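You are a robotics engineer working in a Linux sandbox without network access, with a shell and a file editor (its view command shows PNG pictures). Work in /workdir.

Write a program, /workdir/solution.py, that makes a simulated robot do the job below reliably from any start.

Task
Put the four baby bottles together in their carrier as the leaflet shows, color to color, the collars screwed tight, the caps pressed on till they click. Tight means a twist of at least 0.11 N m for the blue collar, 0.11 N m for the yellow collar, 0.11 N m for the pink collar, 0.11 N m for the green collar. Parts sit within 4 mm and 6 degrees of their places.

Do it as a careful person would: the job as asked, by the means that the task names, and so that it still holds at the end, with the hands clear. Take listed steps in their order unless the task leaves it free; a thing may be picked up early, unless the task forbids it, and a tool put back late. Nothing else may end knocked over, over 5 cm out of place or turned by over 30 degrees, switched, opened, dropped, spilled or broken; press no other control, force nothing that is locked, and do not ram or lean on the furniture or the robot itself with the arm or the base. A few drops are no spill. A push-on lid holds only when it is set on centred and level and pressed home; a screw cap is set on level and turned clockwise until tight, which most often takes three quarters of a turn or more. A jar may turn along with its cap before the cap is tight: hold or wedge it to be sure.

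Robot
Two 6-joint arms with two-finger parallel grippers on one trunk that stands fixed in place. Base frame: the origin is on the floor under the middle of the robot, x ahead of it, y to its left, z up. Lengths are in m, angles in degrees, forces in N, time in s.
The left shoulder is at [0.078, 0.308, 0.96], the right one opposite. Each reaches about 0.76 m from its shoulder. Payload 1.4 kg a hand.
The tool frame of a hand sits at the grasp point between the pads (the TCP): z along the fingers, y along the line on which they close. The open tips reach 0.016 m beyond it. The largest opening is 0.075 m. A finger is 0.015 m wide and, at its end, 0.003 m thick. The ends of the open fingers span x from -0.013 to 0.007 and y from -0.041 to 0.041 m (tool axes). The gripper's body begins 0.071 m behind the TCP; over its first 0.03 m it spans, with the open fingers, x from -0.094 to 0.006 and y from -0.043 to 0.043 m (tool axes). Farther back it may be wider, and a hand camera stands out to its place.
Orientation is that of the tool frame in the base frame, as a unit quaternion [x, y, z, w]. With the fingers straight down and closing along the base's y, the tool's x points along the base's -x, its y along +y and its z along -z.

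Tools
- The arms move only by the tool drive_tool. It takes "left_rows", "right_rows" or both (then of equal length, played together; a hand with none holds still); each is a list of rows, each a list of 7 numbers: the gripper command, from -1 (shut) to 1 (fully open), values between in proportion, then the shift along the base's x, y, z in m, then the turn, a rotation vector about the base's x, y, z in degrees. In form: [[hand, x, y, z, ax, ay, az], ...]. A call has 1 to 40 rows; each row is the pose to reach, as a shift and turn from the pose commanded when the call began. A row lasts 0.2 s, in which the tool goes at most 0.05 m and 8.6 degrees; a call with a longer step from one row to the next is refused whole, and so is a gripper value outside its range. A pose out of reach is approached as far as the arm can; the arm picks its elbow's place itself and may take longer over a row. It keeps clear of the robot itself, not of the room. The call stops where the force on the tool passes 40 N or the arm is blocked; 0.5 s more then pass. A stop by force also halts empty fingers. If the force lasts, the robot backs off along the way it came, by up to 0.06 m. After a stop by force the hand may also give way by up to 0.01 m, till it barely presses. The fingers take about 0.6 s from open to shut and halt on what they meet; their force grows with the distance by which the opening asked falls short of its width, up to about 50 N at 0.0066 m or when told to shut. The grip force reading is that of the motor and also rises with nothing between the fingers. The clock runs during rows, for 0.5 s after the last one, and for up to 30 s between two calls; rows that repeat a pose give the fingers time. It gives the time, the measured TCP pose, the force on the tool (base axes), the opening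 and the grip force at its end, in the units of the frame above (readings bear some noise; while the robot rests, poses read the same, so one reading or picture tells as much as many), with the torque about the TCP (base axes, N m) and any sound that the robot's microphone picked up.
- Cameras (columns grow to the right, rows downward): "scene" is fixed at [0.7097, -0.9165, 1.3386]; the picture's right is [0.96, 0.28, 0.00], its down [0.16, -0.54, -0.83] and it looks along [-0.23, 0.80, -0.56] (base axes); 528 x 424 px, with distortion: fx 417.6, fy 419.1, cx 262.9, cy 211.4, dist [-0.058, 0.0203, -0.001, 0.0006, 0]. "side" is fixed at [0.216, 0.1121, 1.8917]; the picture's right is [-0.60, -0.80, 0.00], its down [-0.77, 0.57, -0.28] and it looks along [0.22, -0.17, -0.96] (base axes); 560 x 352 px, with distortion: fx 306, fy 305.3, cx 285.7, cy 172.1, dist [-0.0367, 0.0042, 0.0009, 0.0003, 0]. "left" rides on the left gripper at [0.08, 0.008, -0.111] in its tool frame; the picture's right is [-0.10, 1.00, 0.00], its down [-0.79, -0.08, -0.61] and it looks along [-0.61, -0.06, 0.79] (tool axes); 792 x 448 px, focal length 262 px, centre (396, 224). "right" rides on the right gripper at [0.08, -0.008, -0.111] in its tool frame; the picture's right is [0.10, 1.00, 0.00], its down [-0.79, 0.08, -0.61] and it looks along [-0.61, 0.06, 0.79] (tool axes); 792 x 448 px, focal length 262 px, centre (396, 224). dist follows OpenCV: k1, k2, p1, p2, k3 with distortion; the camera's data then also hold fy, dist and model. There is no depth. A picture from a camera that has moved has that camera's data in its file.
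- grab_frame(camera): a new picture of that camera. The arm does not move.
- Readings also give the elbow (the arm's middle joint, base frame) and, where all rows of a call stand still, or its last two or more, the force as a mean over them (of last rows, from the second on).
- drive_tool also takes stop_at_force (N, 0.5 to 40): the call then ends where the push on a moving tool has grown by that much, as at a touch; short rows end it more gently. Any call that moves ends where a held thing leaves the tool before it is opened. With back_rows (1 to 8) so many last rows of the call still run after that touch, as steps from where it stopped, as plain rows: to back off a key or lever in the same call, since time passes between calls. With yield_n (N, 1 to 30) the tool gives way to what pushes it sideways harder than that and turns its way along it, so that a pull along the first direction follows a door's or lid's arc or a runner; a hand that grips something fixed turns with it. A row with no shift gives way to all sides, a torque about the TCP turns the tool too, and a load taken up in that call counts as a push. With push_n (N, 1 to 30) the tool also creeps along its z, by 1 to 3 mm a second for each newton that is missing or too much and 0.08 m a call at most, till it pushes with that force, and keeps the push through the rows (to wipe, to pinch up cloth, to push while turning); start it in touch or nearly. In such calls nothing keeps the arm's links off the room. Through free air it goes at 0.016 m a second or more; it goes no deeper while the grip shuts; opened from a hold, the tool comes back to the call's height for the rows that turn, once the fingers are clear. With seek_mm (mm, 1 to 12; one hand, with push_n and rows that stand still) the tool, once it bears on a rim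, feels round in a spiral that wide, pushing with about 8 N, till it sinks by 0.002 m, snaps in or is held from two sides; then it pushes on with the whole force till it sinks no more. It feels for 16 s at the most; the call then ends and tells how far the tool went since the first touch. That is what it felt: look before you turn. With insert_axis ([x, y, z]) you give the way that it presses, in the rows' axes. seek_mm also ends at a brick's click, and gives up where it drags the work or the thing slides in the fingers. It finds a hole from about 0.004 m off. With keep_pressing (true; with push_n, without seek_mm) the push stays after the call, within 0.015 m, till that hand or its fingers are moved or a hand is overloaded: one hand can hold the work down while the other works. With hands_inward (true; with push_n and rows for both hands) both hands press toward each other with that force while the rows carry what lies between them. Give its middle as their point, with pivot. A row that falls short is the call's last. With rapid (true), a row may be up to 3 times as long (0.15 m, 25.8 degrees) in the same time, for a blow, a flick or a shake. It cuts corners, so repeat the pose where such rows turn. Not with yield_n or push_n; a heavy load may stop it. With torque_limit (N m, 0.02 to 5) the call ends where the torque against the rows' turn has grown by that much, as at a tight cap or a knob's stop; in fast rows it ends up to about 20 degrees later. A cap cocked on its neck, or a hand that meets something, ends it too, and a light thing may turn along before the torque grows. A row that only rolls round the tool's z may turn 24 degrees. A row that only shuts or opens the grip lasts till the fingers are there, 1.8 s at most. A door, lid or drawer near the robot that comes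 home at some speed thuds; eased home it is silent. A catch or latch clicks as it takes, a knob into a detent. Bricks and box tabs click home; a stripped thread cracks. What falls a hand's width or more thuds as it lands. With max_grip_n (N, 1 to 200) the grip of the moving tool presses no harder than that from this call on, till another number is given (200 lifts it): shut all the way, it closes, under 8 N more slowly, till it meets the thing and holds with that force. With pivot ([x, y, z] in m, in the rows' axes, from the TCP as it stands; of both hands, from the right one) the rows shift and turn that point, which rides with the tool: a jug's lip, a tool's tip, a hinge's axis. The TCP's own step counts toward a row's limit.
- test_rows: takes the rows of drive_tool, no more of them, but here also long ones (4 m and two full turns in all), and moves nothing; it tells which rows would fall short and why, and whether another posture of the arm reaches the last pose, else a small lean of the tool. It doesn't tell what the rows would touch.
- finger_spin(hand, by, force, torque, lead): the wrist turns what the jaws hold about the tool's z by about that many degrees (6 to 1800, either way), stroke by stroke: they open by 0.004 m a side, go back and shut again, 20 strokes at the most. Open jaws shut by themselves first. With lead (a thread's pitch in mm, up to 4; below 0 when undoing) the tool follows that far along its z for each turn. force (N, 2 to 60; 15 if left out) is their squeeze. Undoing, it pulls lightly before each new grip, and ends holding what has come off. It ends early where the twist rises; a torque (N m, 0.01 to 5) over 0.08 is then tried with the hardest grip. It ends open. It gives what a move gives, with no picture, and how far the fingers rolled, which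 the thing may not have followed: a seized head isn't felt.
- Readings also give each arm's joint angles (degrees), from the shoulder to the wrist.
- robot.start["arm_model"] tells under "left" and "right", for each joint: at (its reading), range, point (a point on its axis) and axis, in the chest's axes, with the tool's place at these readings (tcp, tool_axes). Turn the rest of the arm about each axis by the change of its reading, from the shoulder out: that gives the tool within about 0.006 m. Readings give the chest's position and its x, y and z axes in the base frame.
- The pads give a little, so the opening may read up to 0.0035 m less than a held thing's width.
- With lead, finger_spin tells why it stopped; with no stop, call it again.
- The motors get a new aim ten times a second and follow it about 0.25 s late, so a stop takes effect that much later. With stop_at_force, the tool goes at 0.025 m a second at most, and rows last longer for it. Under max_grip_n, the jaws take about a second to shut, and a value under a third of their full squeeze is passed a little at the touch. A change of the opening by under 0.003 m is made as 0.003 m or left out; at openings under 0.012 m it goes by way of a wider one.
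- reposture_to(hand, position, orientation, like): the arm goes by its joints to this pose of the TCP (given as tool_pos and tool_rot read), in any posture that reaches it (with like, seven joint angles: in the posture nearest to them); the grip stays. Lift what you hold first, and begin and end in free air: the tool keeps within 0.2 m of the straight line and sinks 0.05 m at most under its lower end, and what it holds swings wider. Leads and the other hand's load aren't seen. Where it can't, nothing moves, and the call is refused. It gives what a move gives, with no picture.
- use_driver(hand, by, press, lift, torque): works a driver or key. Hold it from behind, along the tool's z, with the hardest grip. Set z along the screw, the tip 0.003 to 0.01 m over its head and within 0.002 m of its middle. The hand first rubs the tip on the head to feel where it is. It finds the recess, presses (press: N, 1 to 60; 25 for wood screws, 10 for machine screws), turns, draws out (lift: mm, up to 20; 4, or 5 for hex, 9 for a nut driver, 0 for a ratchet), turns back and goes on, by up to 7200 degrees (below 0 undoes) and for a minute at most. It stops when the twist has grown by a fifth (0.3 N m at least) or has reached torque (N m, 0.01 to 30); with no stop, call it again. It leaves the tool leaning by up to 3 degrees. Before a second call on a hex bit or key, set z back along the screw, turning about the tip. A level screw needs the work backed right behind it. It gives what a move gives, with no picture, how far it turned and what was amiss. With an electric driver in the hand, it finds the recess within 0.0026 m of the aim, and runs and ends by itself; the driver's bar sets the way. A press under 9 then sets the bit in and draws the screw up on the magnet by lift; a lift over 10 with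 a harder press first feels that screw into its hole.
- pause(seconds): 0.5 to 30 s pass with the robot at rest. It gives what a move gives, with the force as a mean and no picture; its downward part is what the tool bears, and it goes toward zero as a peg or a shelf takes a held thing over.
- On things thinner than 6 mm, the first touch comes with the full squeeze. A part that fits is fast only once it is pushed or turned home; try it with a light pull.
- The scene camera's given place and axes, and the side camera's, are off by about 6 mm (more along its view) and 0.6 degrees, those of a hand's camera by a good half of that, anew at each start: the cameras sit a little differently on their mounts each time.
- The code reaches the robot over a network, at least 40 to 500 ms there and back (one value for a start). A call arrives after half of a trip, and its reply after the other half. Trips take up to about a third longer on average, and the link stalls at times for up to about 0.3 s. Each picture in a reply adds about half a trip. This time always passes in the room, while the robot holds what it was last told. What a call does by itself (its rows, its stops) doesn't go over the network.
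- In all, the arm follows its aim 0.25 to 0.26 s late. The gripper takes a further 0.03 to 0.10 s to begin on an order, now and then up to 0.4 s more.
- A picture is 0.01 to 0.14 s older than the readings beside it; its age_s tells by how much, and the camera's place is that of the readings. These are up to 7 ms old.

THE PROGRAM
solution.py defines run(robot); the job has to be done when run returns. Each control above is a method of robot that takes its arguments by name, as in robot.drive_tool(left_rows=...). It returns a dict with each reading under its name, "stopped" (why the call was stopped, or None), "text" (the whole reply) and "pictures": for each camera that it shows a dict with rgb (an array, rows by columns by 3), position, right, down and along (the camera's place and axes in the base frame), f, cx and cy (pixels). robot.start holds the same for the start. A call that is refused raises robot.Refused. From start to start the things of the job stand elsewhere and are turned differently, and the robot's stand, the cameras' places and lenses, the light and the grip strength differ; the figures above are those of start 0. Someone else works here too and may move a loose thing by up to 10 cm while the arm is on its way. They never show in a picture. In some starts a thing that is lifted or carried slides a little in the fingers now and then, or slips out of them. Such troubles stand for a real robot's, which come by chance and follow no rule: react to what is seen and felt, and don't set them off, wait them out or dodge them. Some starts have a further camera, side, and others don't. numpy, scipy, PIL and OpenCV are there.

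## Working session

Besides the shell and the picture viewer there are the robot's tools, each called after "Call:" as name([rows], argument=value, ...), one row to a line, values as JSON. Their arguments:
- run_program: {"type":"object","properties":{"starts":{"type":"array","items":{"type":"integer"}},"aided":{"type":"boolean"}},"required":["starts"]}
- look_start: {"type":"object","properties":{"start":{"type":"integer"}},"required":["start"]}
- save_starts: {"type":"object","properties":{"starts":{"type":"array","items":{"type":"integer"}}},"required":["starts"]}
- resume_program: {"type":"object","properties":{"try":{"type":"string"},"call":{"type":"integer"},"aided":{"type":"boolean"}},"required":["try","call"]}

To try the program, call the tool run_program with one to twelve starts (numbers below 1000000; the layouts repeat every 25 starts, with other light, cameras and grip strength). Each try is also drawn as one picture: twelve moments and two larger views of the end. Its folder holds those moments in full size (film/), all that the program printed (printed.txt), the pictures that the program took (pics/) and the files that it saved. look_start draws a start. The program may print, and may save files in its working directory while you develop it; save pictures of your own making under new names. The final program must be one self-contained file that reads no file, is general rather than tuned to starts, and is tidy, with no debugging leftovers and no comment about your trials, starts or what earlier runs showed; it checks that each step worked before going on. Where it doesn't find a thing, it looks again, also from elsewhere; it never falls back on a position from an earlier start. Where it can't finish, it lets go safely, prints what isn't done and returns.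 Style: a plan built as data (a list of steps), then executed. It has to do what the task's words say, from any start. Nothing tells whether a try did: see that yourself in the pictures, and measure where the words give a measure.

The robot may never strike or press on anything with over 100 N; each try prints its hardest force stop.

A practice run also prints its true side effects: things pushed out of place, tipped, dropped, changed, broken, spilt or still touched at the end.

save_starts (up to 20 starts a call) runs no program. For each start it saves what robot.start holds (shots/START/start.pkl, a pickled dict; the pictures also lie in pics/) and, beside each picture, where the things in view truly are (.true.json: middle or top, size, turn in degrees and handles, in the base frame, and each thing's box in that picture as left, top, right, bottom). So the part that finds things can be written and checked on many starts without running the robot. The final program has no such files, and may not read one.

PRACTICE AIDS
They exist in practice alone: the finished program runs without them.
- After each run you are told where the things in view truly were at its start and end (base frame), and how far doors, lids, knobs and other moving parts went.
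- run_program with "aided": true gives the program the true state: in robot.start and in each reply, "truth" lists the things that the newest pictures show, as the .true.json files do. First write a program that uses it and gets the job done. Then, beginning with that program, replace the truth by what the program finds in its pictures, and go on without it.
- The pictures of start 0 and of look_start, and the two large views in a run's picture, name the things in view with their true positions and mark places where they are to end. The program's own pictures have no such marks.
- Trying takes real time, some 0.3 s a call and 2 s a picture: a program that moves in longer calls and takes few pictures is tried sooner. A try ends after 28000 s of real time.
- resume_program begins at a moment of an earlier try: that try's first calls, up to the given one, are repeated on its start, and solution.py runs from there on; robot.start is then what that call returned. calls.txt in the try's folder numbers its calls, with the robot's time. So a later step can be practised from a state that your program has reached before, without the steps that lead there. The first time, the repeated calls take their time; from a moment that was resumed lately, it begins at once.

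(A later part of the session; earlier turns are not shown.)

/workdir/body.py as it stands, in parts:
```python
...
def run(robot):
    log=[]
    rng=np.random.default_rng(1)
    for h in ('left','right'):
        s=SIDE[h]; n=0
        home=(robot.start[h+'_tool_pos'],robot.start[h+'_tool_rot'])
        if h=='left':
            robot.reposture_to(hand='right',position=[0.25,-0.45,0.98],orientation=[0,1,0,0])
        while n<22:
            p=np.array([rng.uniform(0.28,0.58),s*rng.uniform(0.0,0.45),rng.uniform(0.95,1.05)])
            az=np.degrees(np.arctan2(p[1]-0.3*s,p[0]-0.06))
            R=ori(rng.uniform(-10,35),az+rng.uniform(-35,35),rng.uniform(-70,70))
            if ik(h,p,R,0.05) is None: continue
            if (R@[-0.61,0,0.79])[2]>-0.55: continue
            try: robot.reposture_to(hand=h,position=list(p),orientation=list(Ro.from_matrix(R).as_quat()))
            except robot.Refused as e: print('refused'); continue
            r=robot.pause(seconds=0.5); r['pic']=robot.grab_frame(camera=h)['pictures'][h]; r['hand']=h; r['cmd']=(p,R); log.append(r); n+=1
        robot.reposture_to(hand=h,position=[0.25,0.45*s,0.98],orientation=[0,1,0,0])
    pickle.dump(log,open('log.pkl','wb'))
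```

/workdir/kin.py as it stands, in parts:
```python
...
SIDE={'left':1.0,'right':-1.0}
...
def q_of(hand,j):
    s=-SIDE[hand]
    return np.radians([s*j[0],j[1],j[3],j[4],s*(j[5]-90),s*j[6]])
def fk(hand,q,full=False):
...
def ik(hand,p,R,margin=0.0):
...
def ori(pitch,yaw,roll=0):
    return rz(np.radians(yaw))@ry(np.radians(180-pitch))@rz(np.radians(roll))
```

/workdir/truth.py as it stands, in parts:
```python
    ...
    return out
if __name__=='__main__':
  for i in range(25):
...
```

Call:
run_program(starts=[0,1,2])

```text
start 0: the program ran to its end; ended at 166 s after 135 calls; force stops 0; side effects: none; picture: runs/005_start0/film.png
truly, at the start (base frame, m): bottle carrier middle [0.528, 0.027, 0.758], turned 11.0 degrees; blue baby bottle middle [0.401, 0.335, 0.808], turned -90.0 degrees; vent tube middle [0.465, 0.266, 0.761], turned 4.0 degrees; bottle nipple middle [0.377, -0.288, 0.77], turned 158.0 degrees; yellow baby bottle middle [0.758, 0.158, 0.767], turned 90.0 degrees; vent tube middle [0.582, 0.162, 0.757], turned 162.0 degrees; bottle nipple middle [0.452, -0.312, 0.77], turned -179.0 degrees; pink baby bottle middle [0.52, 0.466, 0.767], turned 179.0 degrees; vent tube middle [0.424, 0.177, 0.759], turned -161.0 degrees; bottle nipple middle [0.53, -0.257, 0.77], turned 77.0 degrees; green baby bottle middle [0.537, 0.277, 0.808], turned -91.0 degrees; vent tube middle [0.357, 0.256, 0.756], turned -156.0 degrees; bottle nipple middle [0.644, -0.176, 0.761], turned 90.0 degrees; blue collar middle [0.557, -0.343, 0.758], turned -174.0 degrees; blue bottle cap middle [0.479, -0.451, 0.774], turned 92.0 degrees; yellow collar middle [0.396, -0.372, 0.758], turned 92.0 degrees
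truly, at the end (base frame, m): bottle carrier middle [0.528, 0.027, 0.758], turned 11.0 degrees; blue baby bottle middle [0.401, 0.335, 0.808], turned -90.0 degrees; vent tube middle [0.465, 0.266, 0.761], turned 4.0 degrees; bottle nipple middle [0.377, -0.288, 0.77], turned 158.0 degrees; yellow baby bottle middle [0.758, 0.158, 0.767], turned 90.0 degrees; vent tube middle [0.582, 0.162, 0.757], turned 162.0 degrees; bottle nipple middle [0.452, -0.312, 0.77], turned -179.0 degrees; pink baby bottle middle [0.52, 0.466, 0.767], turned 179.0 degrees; vent tube middle [0.424, 0.177, 0.759], turned -161.0 degrees; bottle nipple middle [0.53, -0.257, 0.77], turned 77.0 degrees; green baby bottle middle [0.537, 0.277, 0.808], turned -91.0 degrees; vent tube middle [0.357, 0.256, 0.756], turned -156.0 degrees; bottle nipple middle [0.644, -0.176, 0.761], turned 90.0 degrees; blue collar middle [0.557, -0.343, 0.758], turned -174.0 degrees; blue bottle cap middle [0.479, -0.451, 0.774], turned 92.0 degrees; yellow collar middle [0.396, -0.372, 0.758], turned 92.0 degrees

start 1: the program ran to its end; ended at 122 s after 135 calls; force stops 0; side effects: none; picture: runs/005_start1/film.png
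truly, at the start (base frame, m): bottle carrier middle [0.425, -0.024, 0.758], turned 171.0 degrees; blue baby bottle middle [0.284, 0.306, 0.808], turned 179.0 degrees; vent tube middle [0.216, 0.175, 0.752], turned 173.0 degrees; bottle nipple middle [0.245, -0.257, 0.766], turned -176.0 degrees; yellow baby bottle middle [0.661, 0.253, 0.767], turned -89.0 degrees; vent tube middle [0.419, 0.163, 0.756], turned 7.0 degrees; bottle nipple middle [0.361, -0.257, 0.77], turned -63.0 degrees; pink baby bottle middle [0.486, 0.478, 0.767], turned 176.0 degrees; vent tube middle [0.387, 0.388, 0.757], turned 15.0 degrees; bottle nipple middle [0.305, -0.275, 0.77], turned -175.0 degrees; green baby bottle middle [0.375, 0.265, 0.808], turned -65.0 degrees; vent tube middle [0.504, 0.207, 0.761], turned 9.0 degrees; bottle nipple middle [0.591, -0.267, 0.767], turned 116.0 degrees; blue collar middle [0.467, -0.276, 0.758], turned -102.0 degrees; blue bottle cap middle [0.339, -0.511, 0.765], turned 89.0 degrees; yellow collar middle [0.269, -0.399, 0.758], turned -97.0 degrees
truly, at the end (base frame, m): bottle carrier middle [0.425, -0.024, 0.758], turned 171.0 degrees; blue baby bottle middle [0.284, 0.306, 0.808], turned 179.0 degrees; vent tube middle [0.216, 0.175, 0.752], turned 173.0 degrees; bottle nipple middle [0.245, -0.257, 0.766], turned -176.0 degrees; yellow baby bottle middle [0.661, 0.253, 0.767], turned -89.0 degrees; vent tube middle [0.419, 0.163, 0.756], turned 7.0 degrees; bottle nipple middle [0.361, -0.257, 0.77], turned -63.0 degrees; pink baby bottle middle [0.486, 0.478, 0.767], turned 176.0 degrees; vent tube middle [0.387, 0.388, 0.757], turned 15.0 degrees; bottle nipple middle [0.305, -0.275, 0.77], turned -175.0 degrees; green baby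 bottle middle [0.375, 0.265, 0.808], turned -65.0 degrees; vent tube middle [0.504, 0.207, 0.761], turned 9.0 degrees; bottle nipple middle [0.591, -0.267, 0.767], turned 116.0 degrees; blue collar middle [0.467, -0.276, 0.758], turned -102.0 degrees; blue bottle cap middle [0.339, -0.511, 0.765], turned 89.0 degrees; yellow collar middle [0.269, -0.399, 0.758], turned -97.0 degrees

start 2: the program ran to its end; ended at 136 s after 135 calls; force stops 0; side effects: none; picture: runs/005_start2/film.png
truly, at the start (base frame, m): bottle carrier middle [0.342, 0.053, 0.758], turned -157.0 degrees; blue baby bottle middle [0.255, 0.452, 0.808], turned -113.0 degrees; vent tube middle [0.232, 0.297, 0.806], turned 92.0 degrees; bottle nipple middle [0.245, -0.183, 0.77], turned 90.0 degrees; yellow baby bottle middle [0.319, 0.257, 0.808], turned 36.0 degrees; vent tube middle [0.222, 0.376, 0.761], turned -18.0 degrees; bottle nipple middle [0.318, -0.167, 0.77], turned 144.0 degrees; pink baby bottle middle [0.4, 0.444, 0.808], turned -83.0 degrees; vent tube middle [0.331, 0.506, 0.757], turned -16.0 degrees; bottle nipple middle [0.405, -0.183, 0.77], turned 90.0 degrees; green baby bottle middle [0.297, 0.369, 0.808], turned -168.0 degrees; vent tube middle [0.419, 0.315, 0.761], turned 16.0 degrees; bottle nipple middle [0.491, -0.2, 0.77], turned -162.0 degrees; blue collar middle [0.421, -0.249, 0.758], turned 87.0 degrees; blue bottle cap middle [0.317, -0.401, 0.77], turned 0.0 degrees; yellow collar middle [0.245, -0.265, 0.758], turned 90.0 degrees
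truly, at the end (base frame, m): bottle carrier middle [0.342, 0.053, 0.758], turned -157.0 degrees; blue baby bottle middle [0.255, 0.452, 0.808], turned -113.0 degrees; vent tube middle [0.232, 0.297, 0.806], turned 92.0 degrees; bottle nipple middle [0.245, -0.183, 0.77], turned 90.0 degrees; yellow baby bottle middle [0.319, 0.257, 0.808], turned 36.0 degrees; vent tube middle [0.222, 0.376, 0.761], turned -18.0 degrees; bottle nipple middle [0.318, -0.167, 0.77], turned 144.0 degrees; pink baby bottle middle [0.4, 0.444, 0.808], turned -83.0 degrees; vent tube middle [0.331, 0.506, 0.757], turned -16.0 degrees; bottle nipple middle [0.405, -0.183, 0.77], turned 90.0 degrees; green baby bottle middle [0.297, 0.369, 0.808], turned -168.0 degrees; vent tube middle [0.419, 0.315, 0.761], turned 16.0 degrees; bottle nipple middle [0.491, -0.2, 0.77], turned -162.0 degrees; blue collar middle [0.421, -0.249, 0.758], turned 87.0 degrees; blue bottle cap middle [0.317, -0.401, 0.77], turned 0.0 degrees; yellow collar middle [0.245, -0.265, 0.758], turned 90.0 degrees
```

```bash
ls /workdir/runs
```

```text
003_start0
004_start0
005_start0
005_start1
005_start2
```

```bash
cd /workdir; cat > sfm.py <<'E'
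import pickle,sys,cv2,numpy as np,time
from kin import *
import scipy.sparse as sp, scipy.sparse.linalg as spl
np.set_printoptions(precision=3,suppress=True,linewidth=170)
def campose(c): return np.array(c['position'],float),Ro.from_matrix(np.array([c['right'],c['down'],c['along']]).T).as_matrix()
def skew(v):
    S=np.zeros(v.shape[:-1]+(3,3)); S[...,0,1]=-v[...,2];S[...,0,2]=v[...,1];S[...,1,0]=v[...,2];S[...,1,2]=-v[...,0];S[...,2,0]=-v[...,1];S[...,2,1]=v[...,0]; return S
def run(path):
    L=pickle.load(open(path,'rb'))
    masks={}
    for h in('left','right'):
        g=np.array([cv2.cvtColor(r['pic']['rgb'],cv2.COLOR_RGB2GRAY) for r in L if r['hand']==h])
        m=(np.percentile(g,85,axis=0)<95)&(g.std(0)<22); m=cv2.morphologyEx(m.astype(np.uint8),cv2.MORPH_OPEN,np.ones((3,3)))
        masks[h]=255*(1-cv2.dilate(m,np.ones((13,13))))
    cv2.imwrite('tmp/mask.png',np.vstack([masks['left'],masks['right']]))
    sift=cv2.SIFT_create(2500,contrastThreshold=0.015,enable_precise_upscale=True)
    F=[]
    for r in L:
        k,d=sift.detectAndCompute(cv2.cvtColor(r['pic']['rgb'],cv2.COLOR_RGB2GRAY),masks[r['hand']])
        d=np.sqrt(d/d.sum(1,keepdims=True)); pt=np.array([x.pt for x in k]); sz=np.array([x.size for x in k])
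        c=r['pic']; F.append(((pt-[c['cx']-.5,c['cy']-.5])/c['f'],d,sz))
    C=[campose(r['pic']) for r in L]; n=len(L)
    par={}
    def find(a):
        while par.setdefault(a,a)!=a: par[a]=par[par[a]]; a=par[a]
        return a
    for i in range(n):
        for j in range(i):
            S=F[i][1]@F[j][1].T; b=S.argmax(1); a=np.arange(len(b)); s1=S[a,b]; ok=S.argmax(0)[b]==a
            S[a,b]=0; ok&=(1-s1)<0.6*(1-S.max(1)); a,b=a[ok],b[ok]
            if len(a)<25: continue
            E,m=cv2.findEssentialMat(F[i][0][a],F[j][0][b],np.eye(3),cv2.RANSAC,0.999,1.0/262)
            if m is None or m.sum()<22: continue
            for x,y in zip(a[m[:,0]>0],b[m[:,0]>0]): par[find((i,x))]=find((j,y))
    T={}
    for a in list(par): T.setdefault(find(a),[]).append(a)
    T=[t for t in T.values() if len(t)>=3 and len({a for a,_ in t})==len(t)]
    X=[];ci=[];pi=[];uv=[];w=[]
    for t in T:
        A=np.zeros((3,3));b=np.zeros(3);ds=[]
        for i,k in t:
            d=C[i][1]@np.r_[F[i][0][k],1]; d/=np.linalg.norm(d); M=np.eye(3)-np.outer(d,d); A+=M;b+=M@C[i][0]; ds.append(d)
        ds=np.array(ds)
        if (ds@ds.T).min()>np.cos(np.radians(12)): continue
        x=np.linalg.solve(A,b)
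        if min((x-C[i][0])@C[i][1][:,2] for i,_ in t)<0.08 or x[0]<0.15 or np.linalg.norm(x[:2])>1.8: continue
        for i,k in t: ci.append(i);pi.append(len(X));uv.append(F[i][0][k]); w.append(1/np.hypot(0.4,F[i][2][k]*0.08))
        X.append(x)
    X=np.array(X);ci=np.array(ci);pi=np.array(pi);uv=np.array(uv);w=np.array(w)
    P=np.array([c[0] for c in C]);R=np.array([c[1] for c in C]);P0=P.copy();R0=R.copy(); K=np.zeros((2,4)); hi=np.array([r['hand']=='right' for r in L]).astype(int)
    for it in range(45):
        D=X[pi]-P[ci]; Y=np.einsum('nji,nj->ni',R[ci],D); u=Y[:,:2]/Y[:,2:]; k=K[hi[ci]]; r2=(u**2).sum(1,keepdims=True)
        e=(u*(1+k[:,:1]+k[:,3:]*r2)+k[:,1:3]-uv)*262*w[:,None]
        s=max(1.0,30*0.75**it); en=np.linalg.norm(e,axis=1); ww=1/np.sqrt(1+(en/s)**2)*262*w
        Jp=np.zeros((len(u),2,3));Jp[:,0,0]=Jp[:,1,1]=1/Y[:,2];Jp[:,:,2]=-u/Y[:,2:]
        JX=Jp@R[ci].transpose(0,2,1); JK=np.concatenate([u[...,None],np.tile(np.eye(2),(len(u),1,1)),(u*r2)[...,None]],2)
        J=np.concatenate([-JX,JX@skew(D),JK,JX],2)*ww[:,None,None]
        cols=np.concatenate([6*ci[:,None]+np.arange(6),6*n+4*hi[ci][:,None]+np.arange(4),6*n+8+3*pi[:,None]+np.arange(3)],1)
        J=sp.csr_matrix((J.ravel(),(np.repeat(np.arange(2*len(u)),13),np.repeat(cols,2,0).ravel())))
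        g=J.T@(e/262/w[:,None]*ww[:,None]).ravel()
        pw=np.r_[np.tile([1/.02**2]*3+[1/.1**2]*3,n),np.full(8,1e3 if it>20 else 1e12),np.full(X.size,1.0)]
        x0=np.r_[np.c_[P-P0,Ro.from_matrix(R@R0.transpose(0,2,1)).as_rotvec()].ravel(),K.ravel(),np.zeros(X.size)]
        H=J.T@J; d=-spl.spsolve((H+sp.diags(pw+1e-6*H.diagonal())).tocsc(),g+pw*x0)
        dc=d[:6*n].reshape(n,6);P+=dc[:,:3];R=Ro.from_rotvec(dc[:,3:]).as_matrix()@R;K+=d[6*n:6*n+8].reshape(2,4);X+=d[6*n+8:].reshape(-1,3)
    good=en<2
    print(len(X),len(en),'median px',np.median(en/w),'inl',good.mean(),'K',K*[1,262,262,1])
    cnt=np.bincount(ci[good],minlength=n)
    for i in range(n): print(i,L[i]['hand'],cnt[i],((P[i]-P0[i])*1000).round(1),Ro.from_matrix(R[i]@R0[i].T).as_rotvec(degrees=True).round(2))
    pickle.dump(dict(P=P,R=R,X=X,cnt=cnt,K=K,ci=ci[good],pi=pi[good],uv=uv[good],w=w[good]),open(path.replace('log','sfm'),'wb'))
if __name__=='__main__':
    for p in sys.argv[1:]: run(p)
E
time python3 sfm.py runs/005_start0/log.pkl; python3 sfm.py runs/005_start1/log.pkl | head -3;  python3 sfm.py runs/005_start2/log.pkl | head -3
```

```text
1284 6498 median px 0.2559188921599081 inl 0.8427208371806709 K [[ 0.001  0.094  0.406  0.001]
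 [ 0.002 -0.061  0.606  0.   ]]
0 left 161 [ 2.5 -0.4 -1.6] [ 0.08  0.4  -0.72]
1 left 176 [-3.5 -3.3 -3. ] [ 1.21 -0.51 -0.59]
2 left 159 [ 0.2 -2.3 -1.9] [ 1.2  -0.57 -0.75]
3 left 320 [ 2.5  0.6 -1.2] [ 0.51  0.52 -0.71]
4 left 35 [ 1.2 -0.6 -0. ] [-0.08  0.82 -0.91]
5 left 155 [-2.7 -2.2 -1.7] [ 0.94 -0.47 -0.43]
6 left 4 [1.9 1.5 5. ] [1.87 1.36 6.98]
7 left 163 [ 2.6  1.7 -0.3] [ 0.21  0.69 -0.76]
8 left 245 [ 2.9 -1.7 -0.7] [ 0.15  0.51 -0.86]
9 left 56 [ 1.1 -1.6 -3.6] [ 0.99 -0.39 -0.77]
10 left 6 [4.5 0.9 1.1] [ 1.04 -0.26 -0.84]
11 left 189 [ 2.   0.6 -1.1] [ 0.58  0.28 -0.84]
12 left 10 [2.2 3.4 2.7] [ 1.02 -0.15 -0.8 ]
13 left 0 [0. 0. 0.] [0. 0. 0.]
14 left 117 [ 2.  -0.6 -1.7] [ 1.03 -0.1  -0.56]
15 left 185 [ 1.8  2.1 -3.4] [ 1.04  0.05 -0.75]
16 left 294 [ 2.8  0.1 -1.7] [ 0.11  0.44 -0.89]
17 left 240 [ 2.4  1.8 -1.1] [ 0.73  0.32 -0.62]
18 left 88 [-1.2 -2.8 -1.7] [ 0.59  0.28 -0.45]
19 left 180 [ 1.4  1.4 -3.8] [-0.36  0.46 -0.68]
20 left 138 [ 2.  -1.6 -1.4] [ 0.56  0.18 -0.59]
21 left 165 [ 3.1  2.2 -4.1] [ 0.69 -0.15 -0.79]
22 right 76 [-0.4 -2.3  1.2] [ 0.06 -0.16  1.1 ]
23 right 175 [0.1 2.4 1.6] [0.29 0.16 1.4 ]
24 right 146 [-4.2 -1.2  1.3] [-0.26 -0.4   1.32]
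25 right 133 [-6.   1.7 -0.4] [-0.37 -0.3   0.81]
26 right 101 [-0.1 -0.9  0.9] [0.33 0.03 1.19]
27 right 3 [4.8 6.8 6.5] [-0.6   0.95  0.93]
28 right 45 [-0.6  1.4  0.8] [ 0.54 -0.42  1.31]
29 right 124 [1.  0.1 0.6] [0.33 0.1  1.17]
30 right 112 [-3.1 -2.8  0.8] [-0.35 -0.32  0.99]
31 right 161 [-0.3  0.6  0.4] [-0.09  0.08  1.12]
32 right 49 [-1.2 -0.9  1.1] [ 0.21 -0.37  1.34]
33 right 71 [-1.3  1.1  0.8] [ 0.37 -0.32  1.28]
34 right 166 [-2.6 -0.2  2.3] [ 0.45 -0.38  1.51]
35 right 132 [ 0.8  0.6 -0.3] [0.08 0.13 1.23]
36 right 14 [-0.7  1.7  1. ] [ 0.53 -0.43  1.26]
37 right 135 [-1.1 -0.9  1.5] [ 0.43 -0.17  1.04]
38 right 155 [-4.7  0.2  1.5] [-0.07 -0.58  1.21]
39 right 172 [-4.5 -1.8  1.6] [-0.19 -0.53  0.89]
40 right 169 [-2.6 -2.   1.3] [ 0.14 -0.44  0.94]
41 right 0 [0. 0. 0.] [0. 0. 0.]
42 right 99 [-0.7 -0.9  0.8] [ 0.52 -0.43  0.87]
43 right 152 [-4.3 -1.9 -0.2] [-0.66 -0.22  1.06]
1622 8416 median px 0.28368625195422925 inl 0.8098859315589354 K [[ 0.001  0.022 -0.169 -0.   ]
 [-0.001 -0.435 -0.092 -0.001]]
0 left 230 [4.5 4.3 2.3] [0.93 0.29 0.51]
1394 6990 median px 0.2758276195211602 inl 0.8216022889842632 K [[ 0.     0.047  0.062 -0.   ]
 [-0.001 -0.341 -0.504 -0.   ]]
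0 left 105 [ 0.2 -5.2 -0.3] [-1.67  1.74  2.77]
real	1m49.103s
user	2m8.594s
sys	0m2.518s
```

```bash
cd /workdir; cat > fitk.py <<'E'
import pickle,sys,numpy as np
from kin import *
from sfm import campose
from scipy.optimize import least_squares
np.set_printoptions(precision=2,suppress=True,linewidth=170)
def grav(h,q):
    p,R,P,A=fk(h,q,True)
    coms=[((P[1]+P[2])/2,1.2,2),((P[2]+P[3])/2,1.0,3),((P[3]+P[4])/2,0.45,4),(P[4],0.35,5),(P[4]+R@[0,0,0.07],0.7,6)]
    t=np.zeros(6)
    for c,m,n in coms:
        for j in range(n): t[j]+=A[j]@np.cross(c-P[j],[0,0,-9.81*m])
    return t
for path in sys.argv[1:]:
    L=pickle.load(open(path+'/log.pkl','rb')); S=pickle.load(open(path+'/sfm.pkl','rb'))
    I=[i for i in range(len(L)) if S['cnt'][i]>70]
    D=[]
    for i in I:
        r=L[i];h=r['hand'];q=q_of(h,r[h+'_joint angles']); p,R=fk(h,q); cp,cR=campose(r['pic'])
        qp=q_of(h,L[i-1][h+'_joint angles'])
        D.append((h,q,R.T@(cp-p),R.T@cR,grav(h,q),np.sign(q-qp)))
    mount={h:(np.mean([d[2] for d in D if d[0]==h],0),Ro.from_matrix([d[3] for d in D if d[0]==h]).mean().as_matrix()) for h in SIDE}
    print(mount['left'][0]*1000,mount['right'][0]*1000)
    def res(x,mode):
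        out=[]
        G=Ro.from_rotvec(x[3:6]).as_matrix(); c0=np.array([0.4,0,0.9])
        for i,(h,q,_,_,t,sg) in zip(I,D):
            y=x[7:31] if h=='left' else x[31:55]
            p,R=fk(h,q+y[:6]+(y[12:18]*t if mode>0 else 0)+(y[18:24]*(sg if mode==2 else np.tanh(t/0.1)) if mode>1 else 0))
            cp=p+R@(mount[h][0]+y[6:9]); cR=R@Ro.from_rotvec(y[9:12]).as_matrix()@mount[h][1]
            out.append(np.r_[(c0+x[:3]+(1+x[6])*G@(S['P'][i]-c0)-cp)*1000,Ro.from_matrix(G@S['R'][i]@cR.T).as_rotvec(degrees=True)*5])
        pr=np.tile([.03]*6+[.003]*3+[.006]*3+[.01]*6+[.01]*6,2)
        return np.r_[np.ravel(out),0.3*x[7:]/pr]
    for mode in range(4):
        s=least_squares(res,np.zeros(55),args=(mode,)); e=s.fun[:6*len(I)].reshape(-1,6)/[1,1,1,5,5,5]
        print('mode',mode,'rms',np.sqrt((e**2).mean(0)),'G',s.x[:3]*1000,np.degrees(s.x[3:6]),s.x[6].round(4))
        for y in (s.x[7:31],s.x[31:55]): print('   off',np.degrees(y[:6]),'mnt',y[6:9]*1000,np.degrees(y[9:12]),'cmp',np.degrees(y[12:18]) if mode else '','bl',np.degrees(y[18:]) if mode>1 else '')
E
python3 fitk.py runs/005_start{0,1,2}
```

```text
[  80.11    7.33 -109.99] [  79.88   -7.41 -110.45]
mode 0 rms [0.38 0.58 0.76 0.14 0.1  0.11] G [-0.84 -0.34 -2.27] [0.32 0.88 0.09] 0.0066
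   off [-0.06  1.16  0.11 -0.09 -0.37  0.62] mnt [-2.05 -2.13 -5.14] [-0.21  0.15  0.08] cmp  bl 
   off [-0.18  0.56  0.74 -0.49 -0.94 -1.2 ] mnt [ 1.18 -1.64 -6.08] [-0.05 -0.5  -0.  ] cmp  bl 
mode 1 rms [0.37 0.56 0.7  0.12 0.09 0.11] G [-1.1  -0.81 -3.31] [0.29 0.93 0.04] 0.0068
   off [-0.1   0.99 -1.69 -0.05 -0.33  0.61] mnt [-2.08 -2.1  -4.29] [-0.22  0.17  0.08] cmp [-0.    0.02  0.35 -0.19  0.44 -0.  ] bl 
   off [-0.23  0.26  1.46 -0.51 -0.93 -1.2 ] mnt [ 1.18 -1.64 -4.51] [-0.01 -0.49 -0.  ] cmp [ 0.    0.03 -0.15  0.75  1.5   0.  ] bl 
mode 2 rms [0.36 0.48 0.7  0.11 0.09 0.06] G [-0.88 -0.48 -3.96] [0.29 0.97 0.06] 0.0059
   off [-0.09  0.98 -1.8  -0.14 -0.31  0.62] mnt [-2.19 -2.11 -4.19] [-0.22  0.17  0.08] cmp [-0.    0.04  0.38 -0.18 -0.14  0.  ] bl [-0.06 -0.05 -0.02  0.01 -0.07 -0.02]
   off [-0.13  0.43  1.37 -0.59 -0.93 -1.16] mnt [ 1.28 -1.66 -4.36] [-0.01 -0.48 -0.  ] cmp [-0.    0.03 -0.14  0.7   1.07 -0.  ] bl [-0.12  0.    0.03  0.01 -0.05 -0.06]
mode 3 rms [0.37 0.55 0.7  0.12 0.09 0.11] G [-1.2  -0.86 -3.64] [0.28 0.96 0.04] 0.0068
   off [-0.1   0.91 -1.44 -0.12 -0.3   0.61] mnt [-2.1  -2.09 -4.21] [-0.23  0.16  0.08] cmp [ 0.    0.02  0.34 -0.27 -0.38  0.  ] bl [ 0.    0.1  -0.16  0.09  0.13 -0.  ]
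   off [-0.24  0.22  1.12 -0.52 -0.92 -1.21] mnt [ 1.19 -1.61 -4.38] [-0.02 -0.48 -0.  ] cmp [ 0.    0.03 -0.1   0.36  0.05 -0.  ] bl [0.   0.02 0.12 0.15 0.27 0.  ]
[  80.91    7.33 -110.32] [  79.88   -8.11 -110.36]
mode 0 rms [0.52 0.58 0.62 0.11 0.12 0.14] G [ 8.55 -1.29 -4.14] [-0.32 -0.96 -0.11] 0.0002
   off [-0.43  1.1  -0.29 -1.62 -0.67 -0.6 ] mnt [-3.49  4.24  1.05] [ 0.04  0.02 -0.15] cmp  bl 
   off [ 0.12  0.88 -0.07 -1.2   1.47 -1.02] mnt [0.   1.63 1.83] [-0.07 -0.06 -0.09] cmp  bl 
mode 1 rms [0.49 0.57 0.57 0.09 0.1  0.14] G [ 8.22 -1.53 -5.34] [-0.33 -0.89 -0.12] 0.0003
   off [-0.45  0.9  -0.59 -1.68 -0.61 -0.61] mnt [-3.51  4.27  2.09] [ 0.03  0.04 -0.15] cmp [-0.    0.02  0.07  0.19  1.24  0.  ] bl 
   off [ 0.12  0.64  0.21 -1.22  1.47 -1.01] mnt [-0.03  1.63  3.4 ] [-0.04 -0.04 -0.09] cmp [ 0.    0.02 -0.06  0.6   1.65  0.  ] bl 
mode 2 rms [0.49 0.47 0.56 0.08 0.09 0.09] G [ 8.34 -1.26 -5.56] [-0.34 -0.85 -0.12] -0.0009
   off [-0.45  0.91 -0.74 -1.66 -0.58 -0.6 ] mnt [-3.67  4.27  2.29] [ 0.03  0.04 -0.15] cmp [ 0.    0.03  0.1   0.1   0.76 -0.  ] bl [-0.07 -0.03 -0.02 -0.03 -0.07 -0.  ]
   off [ 0.25  0.8   0.17 -1.24  1.48 -0.93] mnt [-0.   1.6  3.3] [-0.04 -0.03 -0.08] cmp [ 0.    0.02 -0.06  0.48  0.95  0.  ] bl [-0.16 -0.03 -0.04 -0.04 -0.07 -0.04]
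mode 3 rms [0.47 0.57 0.54 0.08 0.1  0.15] G [ 8.05 -1.6  -5.72] [-0.34 -0.84 -0.12] 0.0003
   off [-0.46  0.83 -0.29 -1.83 -0.55 -0.63] mnt [-3.58  4.33  2.18] [ 0.01  0.   -0.15] cmp [-0.    0.02  0.03 -0.01 -0.19 -0.  ] bl [-0.    0.09 -0.03  0.23  0.24 -0.  ]
   off [ 0.1   0.58  0.15 -1.22  1.48 -1.02] mnt [-0.01  1.66  3.5 ] [-0.05 -0.03 -0.09] cmp [ 0.    0.03 -0.04  0.42  0.01  0.  ] bl [-0.    0.06  0.02  0.08  0.32  0.  ]
[  80.71    7.29 -110.22] [  79.77   -7.95 -110.38]
mode 0 rms [0.55 0.74 0.7  0.12 0.13 0.14] G [-21.93   6.29   3.15] [0.6  3.65 0.15] -0.0043
   off [ 1.05  0.05  0.01  5.17 -0.36 -1.92] mnt [-3.    0.18 -2.66] [ 0.17 -0.05 -0.09] cmp  bl 
   off [ 0.88 -0.16 -0.39  2.56 -0.77  2.34] mnt [ 2.32  1.07 -5.36] [-0.54  0.31  0.06] cmp  bl 
mode 1 rms [0.6  0.7  0.63 0.09 0.11 0.14] G [-22.37   5.84   1.83] [0.57 3.7  0.11] -0.0043
   off [ 0.99 -0.12 -0.01  5.05 -0.31 -1.94] mnt [-3.04  0.23 -1.92] [ 0.17 -0.04 -0.09] cmp [ 0.    0.02  0.04  0.01  1.04 -0.  ] bl 
   off [ 0.86 -0.56  0.32  2.51 -0.77  2.36] mnt [ 2.25  1.07 -3.09] [-0.49  0.33  0.06] cmp [-0.    0.04 -0.15  1.04  1.51  0.  ] bl 
mode 2 rms [0.58 0.68 0.65 0.07 0.1  0.11] G [-22.3    6.25   0.88] [0.59 3.74 0.15] -0.005
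   off [ 1.03 -0.04  0.36  4.86 -0.34 -1.95] mnt [-3.08  0.19 -1.97] [ 0.19 -0.06 -0.09] cmp [ 0.    0.01  0.01  0.03  0.02 -0.  ] bl [-0.02 -0.03 -0.05  0.01 -0.09 -0.03]
   off [ 0.97 -0.52  0.57  2.34 -0.8   2.38] mnt [ 2.2   1.07 -3.05] [-0.48  0.31  0.06] cmp [-0.    0.05 -0.17  0.96  0.98 -0.  ] bl [-0.13 -0.09 -0.07 -0.04 -0.05 -0.02]
mode 3 rms [0.62 0.7  0.64 0.08 0.11 0.14] G [-22.45   5.86   1.49] [0.58 3.73 0.11] -0.0042
   off [ 0.99 -0.1   0.1   5.14 -0.3  -1.93] mnt [-3.03  0.23 -1.86] [ 0.17 -0.04 -0.09] cmp [-0.    0.02  0.02  0.07  0.15 -0.  ] bl [-0.   -0.01  0.01 -0.13  0.16  0.  ]
   off [ 0.84 -0.51  0.24  2.48 -0.77  2.35] mnt [ 2.27  1.09 -2.98] [-0.5   0.34  0.06] cmp [-0.    0.04 -0.13  0.8   0.01  0.  ] bl [ 0.   -0.06  0.03  0.1   0.3   0.  ]
```

```bash
cd /workdir
ls -l --time-style=full-iso runs/005_start*/log.pkl runs/005_start*/solution.py
cat > body.py <<'E'
import pickle,time
def run(robot):
    print('T0',time.time())
    log=[]
    rng=np.random.default_rng(1)
    h='right'
    p=np.array([0.40,-0.2,0.93]); R=ori(0,10)
    r=robot.reposture_to(hand=h,position=list(p),orientation=list(Ro.from_matrix(R).as_quat()))
    def rec(r,tag): log.append(dict(tag=tag,p=p.copy(),R=R.copy(),r={k:v for k,v in r.items() if k!='truth'}))
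    rec(r,'rep')
    for k in range(3): rec(robot.pause(seconds=1.0),'pause')
    def mv(d,w=(0,0,0),n=2,hold=0):
        nonlocal p,R
        d=np.array(d,float);w=np.array(w,float)
        rows=[[1,*(d*k/n),*(w*k/n)] for k in range(1,n+1)]; rows+=[rows[-1]]*hold
        r=robot.drive_tool(right_rows=rows); p=p+d; R=Ro.from_rotvec(w,degrees=True).as_matrix()@R; rec(r,'mv')
    for ax in range(3):
        e=np.eye(3)[ax]
        for k in range(8): mv(e*0.003)
        for k in range(10): mv(-e*0.003)
        mv(e*0.006)
    for k in range(3): rec(robot.pause(seconds=2.0),'pause')
    n=0
    while n<40:
        p2=np.array([rng.uniform(0.28,0.6),-rng.uniform(0.0,0.45),rng.uniform(0.9,1.0)])
        az=np.degrees(np.arctan2(p2[1]+0.3,p2[0]-0.06))
        R2=ori(rng.uniform(0,50),az+rng.uniform(-25,25),rng.uniform(-50,50))
        w=Ro.from_matrix(R2@R.T).as_rotvec(degrees=True)
        if any(ik(h,p+(p2-p)*t,Ro.from_rotvec(w*t,degrees=True).as_matrix()@R,0.05) is None for t in np.linspace(0,1,12)): continue
        mv(p2-p,w,int(max(np.linalg.norm(p2-p)/0.03,np.linalg.norm(w)/7))+1); n+=1
        rec(robot.pause(seconds=0.5),'pause')
    pickle.dump(log,open('log.pkl','wb'))
    print('T1',time.time())
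E
cat kin.py body.py > solution.py
```

```text
-rw-r--r-- 1 agent agent 46941971 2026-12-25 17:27:21.155590296 +0000 runs/005_start0/log.pkl
-rw-r--r-- 1 agent agent     2912 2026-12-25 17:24:32.586455822 +0000 runs/005_start0/solution.py
-rw-r--r-- 1 agent agent 46942034 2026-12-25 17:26:59.007589486 +0000 runs/005_start1/log.pkl
-rw-r--r-- 1 agent agent     2912 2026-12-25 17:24:36.555663155 +0000 runs/005_start1/solution.py
-rw-r--r-- 1 agent agent 46941970 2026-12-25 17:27:17.695590169 +0000 runs/005_start2/log.pkl
-rw-r--r-- 1 agent agent     2912 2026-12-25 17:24:40.288799303 +0000 runs/005_start2/solution.py
```

Call:
run_program(starts=[1,2,3,4], aided=true)

```text
start 1: the program ran to its end; ended at 221 s after 144 calls; force stops 0; side effects: none; picture: runs/006_start1/film.png
truly, at the start (base frame, m): bottle carrier middle [0.425, -0.024, 0.758], turned 171.0 degrees; blue baby bottle middle [0.284, 0.306, 0.808], turned 179.0 degrees; vent tube middle [0.216, 0.175, 0.752], turned 173.0 degrees; bottle nipple middle [0.245, -0.257, 0.766], turned -176.0 degrees; yellow baby bottle middle [0.661, 0.253, 0.767], turned -89.0 degrees; vent tube middle [0.419, 0.163, 0.756], turned 7.0 degrees; bottle nipple middle [0.361, -0.257, 0.77], turned -63.0 degrees; pink baby bottle middle [0.486, 0.478, 0.767], turned 176.0 degrees; vent tube middle [0.387, 0.388, 0.757], turned 15.0 degrees; bottle nipple middle [0.305, -0.275, 0.77], turned -175.0 degrees; green baby bottle middle [0.375, 0.265, 0.808], turned -65.0 degrees; vent tube middle [0.504, 0.207, 0.761], turned 9.0 degrees; bottle nipple middle [0.591, -0.267, 0.767], turned 116.0 degrees; blue collar middle [0.467, -0.276, 0.758], turned -102.0 degrees; blue bottle cap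 middle [0.339, -0.511, 0.765], turned 89.0 degrees; yellow collar middle [0.269, -0.399, 0.758], turned -97.0 degrees
truly, at the end (base frame, m): bottle carrier middle [0.425, -0.024, 0.758], turned 171.0 degrees; blue baby bottle middle [0.284, 0.306, 0.808], turned 179.0 degrees; vent tube middle [0.216, 0.175, 0.752], turned 173.0 degrees; bottle nipple middle [0.245, -0.257, 0.766], turned -176.0 degrees; yellow baby bottle middle [0.661, 0.253, 0.767], turned -89.0 degrees; vent tube middle [0.419, 0.163, 0.756], turned 7.0 degrees; bottle nipple middle [0.361, -0.257, 0.77], turned -63.0 degrees; pink baby bottle middle [0.486, 0.478, 0.767], turned 176.0 degrees; vent tube middle [0.387, 0.388, 0.757], turned 15.0 degrees; bottle nipple middle [0.305, -0.275, 0.77], turned -175.0 degrees; green baby bottle middle [0.375, 0.265, 0.808], turned -65.0 degrees; vent tube middle [0.504, 0.207, 0.761], turned 9.0 degrees; bottle nipple middle [0.591, -0.267, 0.767], turned 116.0 degrees; blue collar middle [0.467, -0.276, 0.758], turned -102.0 degrees; blue bottle cap middle [0.339, -0.511, 0.765], turned 89.0 degrees; yellow collar middle [0.269, -0.399, 0.758], turned -97.0 degrees
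T0 1798220302.1306362
T1 1798220493.2888753

start 2: the program ran to its end; ended at 233 s after 144 calls; force stops 0; side effects: none; picture: runs/006_start2/film.png
truly, at the start (base frame, m): bottle carrier middle [0.342, 0.053, 0.758], turned -157.0 degrees; blue baby bottle middle [0.255, 0.452, 0.808], turned -113.0 degrees; vent tube middle [0.232, 0.297, 0.806], turned 92.0 degrees; bottle nipple middle [0.245, -0.183, 0.77], turned 90.0 degrees; yellow baby bottle middle [0.319, 0.257, 0.808], turned 36.0 degrees; vent tube middle [0.222, 0.376, 0.761], turned -18.0 degrees; bottle nipple middle [0.318, -0.167, 0.77], turned 144.0 degrees; pink baby bottle middle [0.4, 0.444, 0.808], turned -83.0 degrees; vent tube middle [0.331, 0.506, 0.757], turned -16.0 degrees; bottle nipple middle [0.405, -0.183, 0.77], turned 90.0 degrees; green baby bottle middle [0.297, 0.369, 0.808], turned -168.0 degrees; vent tube middle [0.419, 0.315, 0.761], turned 16.0 degrees; bottle nipple middle [0.491, -0.2, 0.77], turned -162.0 degrees; blue collar middle [0.421, -0.249, 0.758], turned 87.0 degrees; blue bottle cap middle [0.317, -0.401, 0.77], turned 0.0 degrees; yellow collar middle [0.245, -0.265, 0.758], turned 90.0 degrees
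truly, at the end (base frame, m): bottle carrier middle [0.342, 0.053, 0.758], turned -157.0 degrees; blue baby bottle middle [0.255, 0.452, 0.808], turned -113.0 degrees; vent tube middle [0.232, 0.297, 0.806], turned 92.0 degrees; bottle nipple middle [0.245, -0.183, 0.77], turned 90.0 degrees; yellow baby bottle middle [0.319, 0.257, 0.808], turned 36.0 degrees; vent tube middle [0.222, 0.376, 0.761], turned -18.0 degrees; bottle nipple middle [0.318, -0.167, 0.77], turned 144.0 degrees; pink baby bottle middle [0.4, 0.444, 0.808], turned -83.0 degrees; vent tube middle [0.331, 0.506, 0.757], turned -16.0 degrees; bottle nipple middle [0.405, -0.183, 0.77], turned 90.0 degrees; green baby bottle middle [0.297, 0.369, 0.808], turned -168.0 degrees; vent tube middle [0.419, 0.315, 0.761], turned 16.0 degrees; bottle nipple middle [0.491, -0.2, 0.77], turned -162.0 degrees; blue collar middle [0.421, -0.249, 0.758], turned 87.0 degrees; blue bottle cap middle [0.317, -0.401, 0.77], turned 0.0 degrees; yellow collar middle [0.245, -0.265, 0.758], turned 90.0 degrees
T0 1798220270.451348
T1 1798220480.9715812

start 3: the program ran to its end; ended at 212 s after 144 calls; force stops 0; side effects: none; picture: runs/006_start3/film.png
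truly, at the start (base frame, m): bottle carrier middle [0.489, 0.083, 0.758], turned -25.0 degrees; blue baby bottle middle [0.428, 0.567, 0.766], turned -179.0 degrees; vent tube middle [0.335, 0.245, 0.752], turned 72.0 degrees; bottle nipple middle [0.435, -0.175, 0.77], turned -125.0 degrees; yellow baby bottle middle [0.735, 0.362, 0.766], turned 112.0 degrees; vent tube middle [0.368, 0.359, 0.756], turned 101.0 degrees; bottle nipple middle [0.504, -0.159, 0.77], turned -6.0 degrees; pink baby bottle middle [0.511, 0.43, 0.808], turned 176.0 degrees; vent tube middle [0.619, 0.222, 0.756], turned 133.0 degrees; bottle nipple middle [0.555, -0.183, 0.77], turned 90.0 degrees; green baby bottle middle [0.47, 0.331, 0.808], turned -129.0 degrees; vent tube middle [0.427, 0.23, 0.756], turned -127.0 degrees; bottle nipple middle [0.663, -0.155, 0.77], turned 18.0 degrees; blue collar middle [0.555, -0.265, 0.758], turned 90.0 degrees; blue bottle cap middle [0.467, -0.38, 0.774], turned -78.0 degrees; yellow collar middle [0.358, -0.263, 0.758], turned -51.0 degrees
truly, at the end (base frame, m): bottle carrier middle [0.489, 0.083, 0.758], turned -25.0 degrees; blue baby bottle middle [0.428, 0.567, 0.766], turned -179.0 degrees; vent tube middle [0.335, 0.245, 0.752], turned 72.0 degrees; bottle nipple middle [0.435, -0.175, 0.77], turned -125.0 degrees; yellow baby bottle middle [0.735, 0.362, 0.766], turned 112.0 degrees; vent tube middle [0.368, 0.359, 0.756], turned 101.0 degrees; bottle nipple middle [0.504, -0.159, 0.77], turned -6.0 degrees; pink baby bottle middle [0.511, 0.43, 0.808], turned 176.0 degrees; vent tube middle [0.619, 0.222, 0.756], turned 133.0 degrees; bottle nipple middle [0.555, -0.183, 0.77], turned 90.0 degrees; green baby bottle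 middle [0.47, 0.331, 0.808], turned -129.0 degrees; vent tube middle [0.427, 0.23, 0.756], turned -127.0 degrees; bottle nipple middle [0.663, -0.155, 0.77], turned 18.0 degrees; blue collar middle [0.555, -0.265, 0.758], turned 90.0 degrees; blue bottle cap middle [0.467, -0.38, 0.774], turned -78.0 degrees; yellow collar middle [0.358, -0.263, 0.758], turned -51.0 degrees
T0 1798220302.6261356
T1 1798220485.144326

start 4: the program ran to its end; ended at 253 s after 144 calls; force stops 0; side effects: none; picture: runs/006_start4/film.png
truly, at the start (base frame, m): bottle carrier middle [0.413, -0.048, 0.758], turned 20.0 degrees; blue baby bottle middle [0.39, 0.486, 0.767], turned -4.0 degrees; vent tube middle [0.276, 0.281, 0.756], turned -82.0 degrees; bottle nipple middle [0.285, -0.255, 0.77], turned -169.0 degrees; yellow baby bottle middle [0.52, 0.265, 0.808], turned -95.0 degrees; vent tube middle [0.337, 0.153, 0.756], turned -156.0 degrees; bottle nipple middle [0.464, -0.514, 0.761], turned 104.0 degrees; pink baby bottle middle [0.446, 0.473, 0.766], turned 176.0 degrees; vent tube middle [0.459, 0.166, 0.759], turned 129.0 degrees; bottle nipple middle [0.455, -0.283, 0.77], turned 90.0 degrees; green baby bottle middle [0.359, 0.265, 0.808], turned 82.0 degrees; vent tube middle [0.548, 0.182, 0.759], turned -60.0 degrees; bottle nipple middle [0.539, -0.2, 0.761], turned 67.0 degrees; blue collar middle [0.454, -0.352, 0.758], turned 25.0 degrees; blue bottle cap middle [0.375, -0.447, 0.774], turned 90.0 degrees; yellow collar middle [0.275, -0.321, 0.758], turned -55.0 degrees
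truly, at the end (base frame, m): bottle carrier middle [0.413, -0.048, 0.758], turned 20.0 degrees; blue baby bottle middle [0.39, 0.486, 0.767], turned -4.0 degrees; vent tube middle [0.276, 0.281, 0.756], turned -82.0 degrees; bottle nipple middle [0.285, -0.255, 0.77], turned -169.0 degrees; yellow baby bottle middle [0.52, 0.265, 0.808], turned -95.0 degrees; vent tube middle [0.337, 0.153, 0.756], turned -156.0 degrees; bottle nipple middle [0.464, -0.514, 0.761], turned 104.0 degrees; pink baby bottle middle [0.446, 0.473, 0.766], turned 176.0 degrees; vent tube middle [0.459, 0.166, 0.759], turned 129.0 degrees; bottle nipple middle [0.455, -0.283, 0.77], turned 90.0 degrees; green baby bottle middle [0.359, 0.265, 0.808], turned 82.0 degrees; vent tube middle [0.548, 0.182, 0.759], turned -60.0 degrees; bottle nipple middle [0.539, -0.2, 0.761], turned 67.0 degrees; blue collar middle [0.454, -0.352, 0.758], turned 25.0 degrees; blue bottle cap middle [0.375, -0.447, 0.774], turned 90.0 degrees; yellow collar middle [0.275, -0.321, 0.758], turned -55.0 degrees
T0 1798220302.2248461
T1 1798220515.3600738
```

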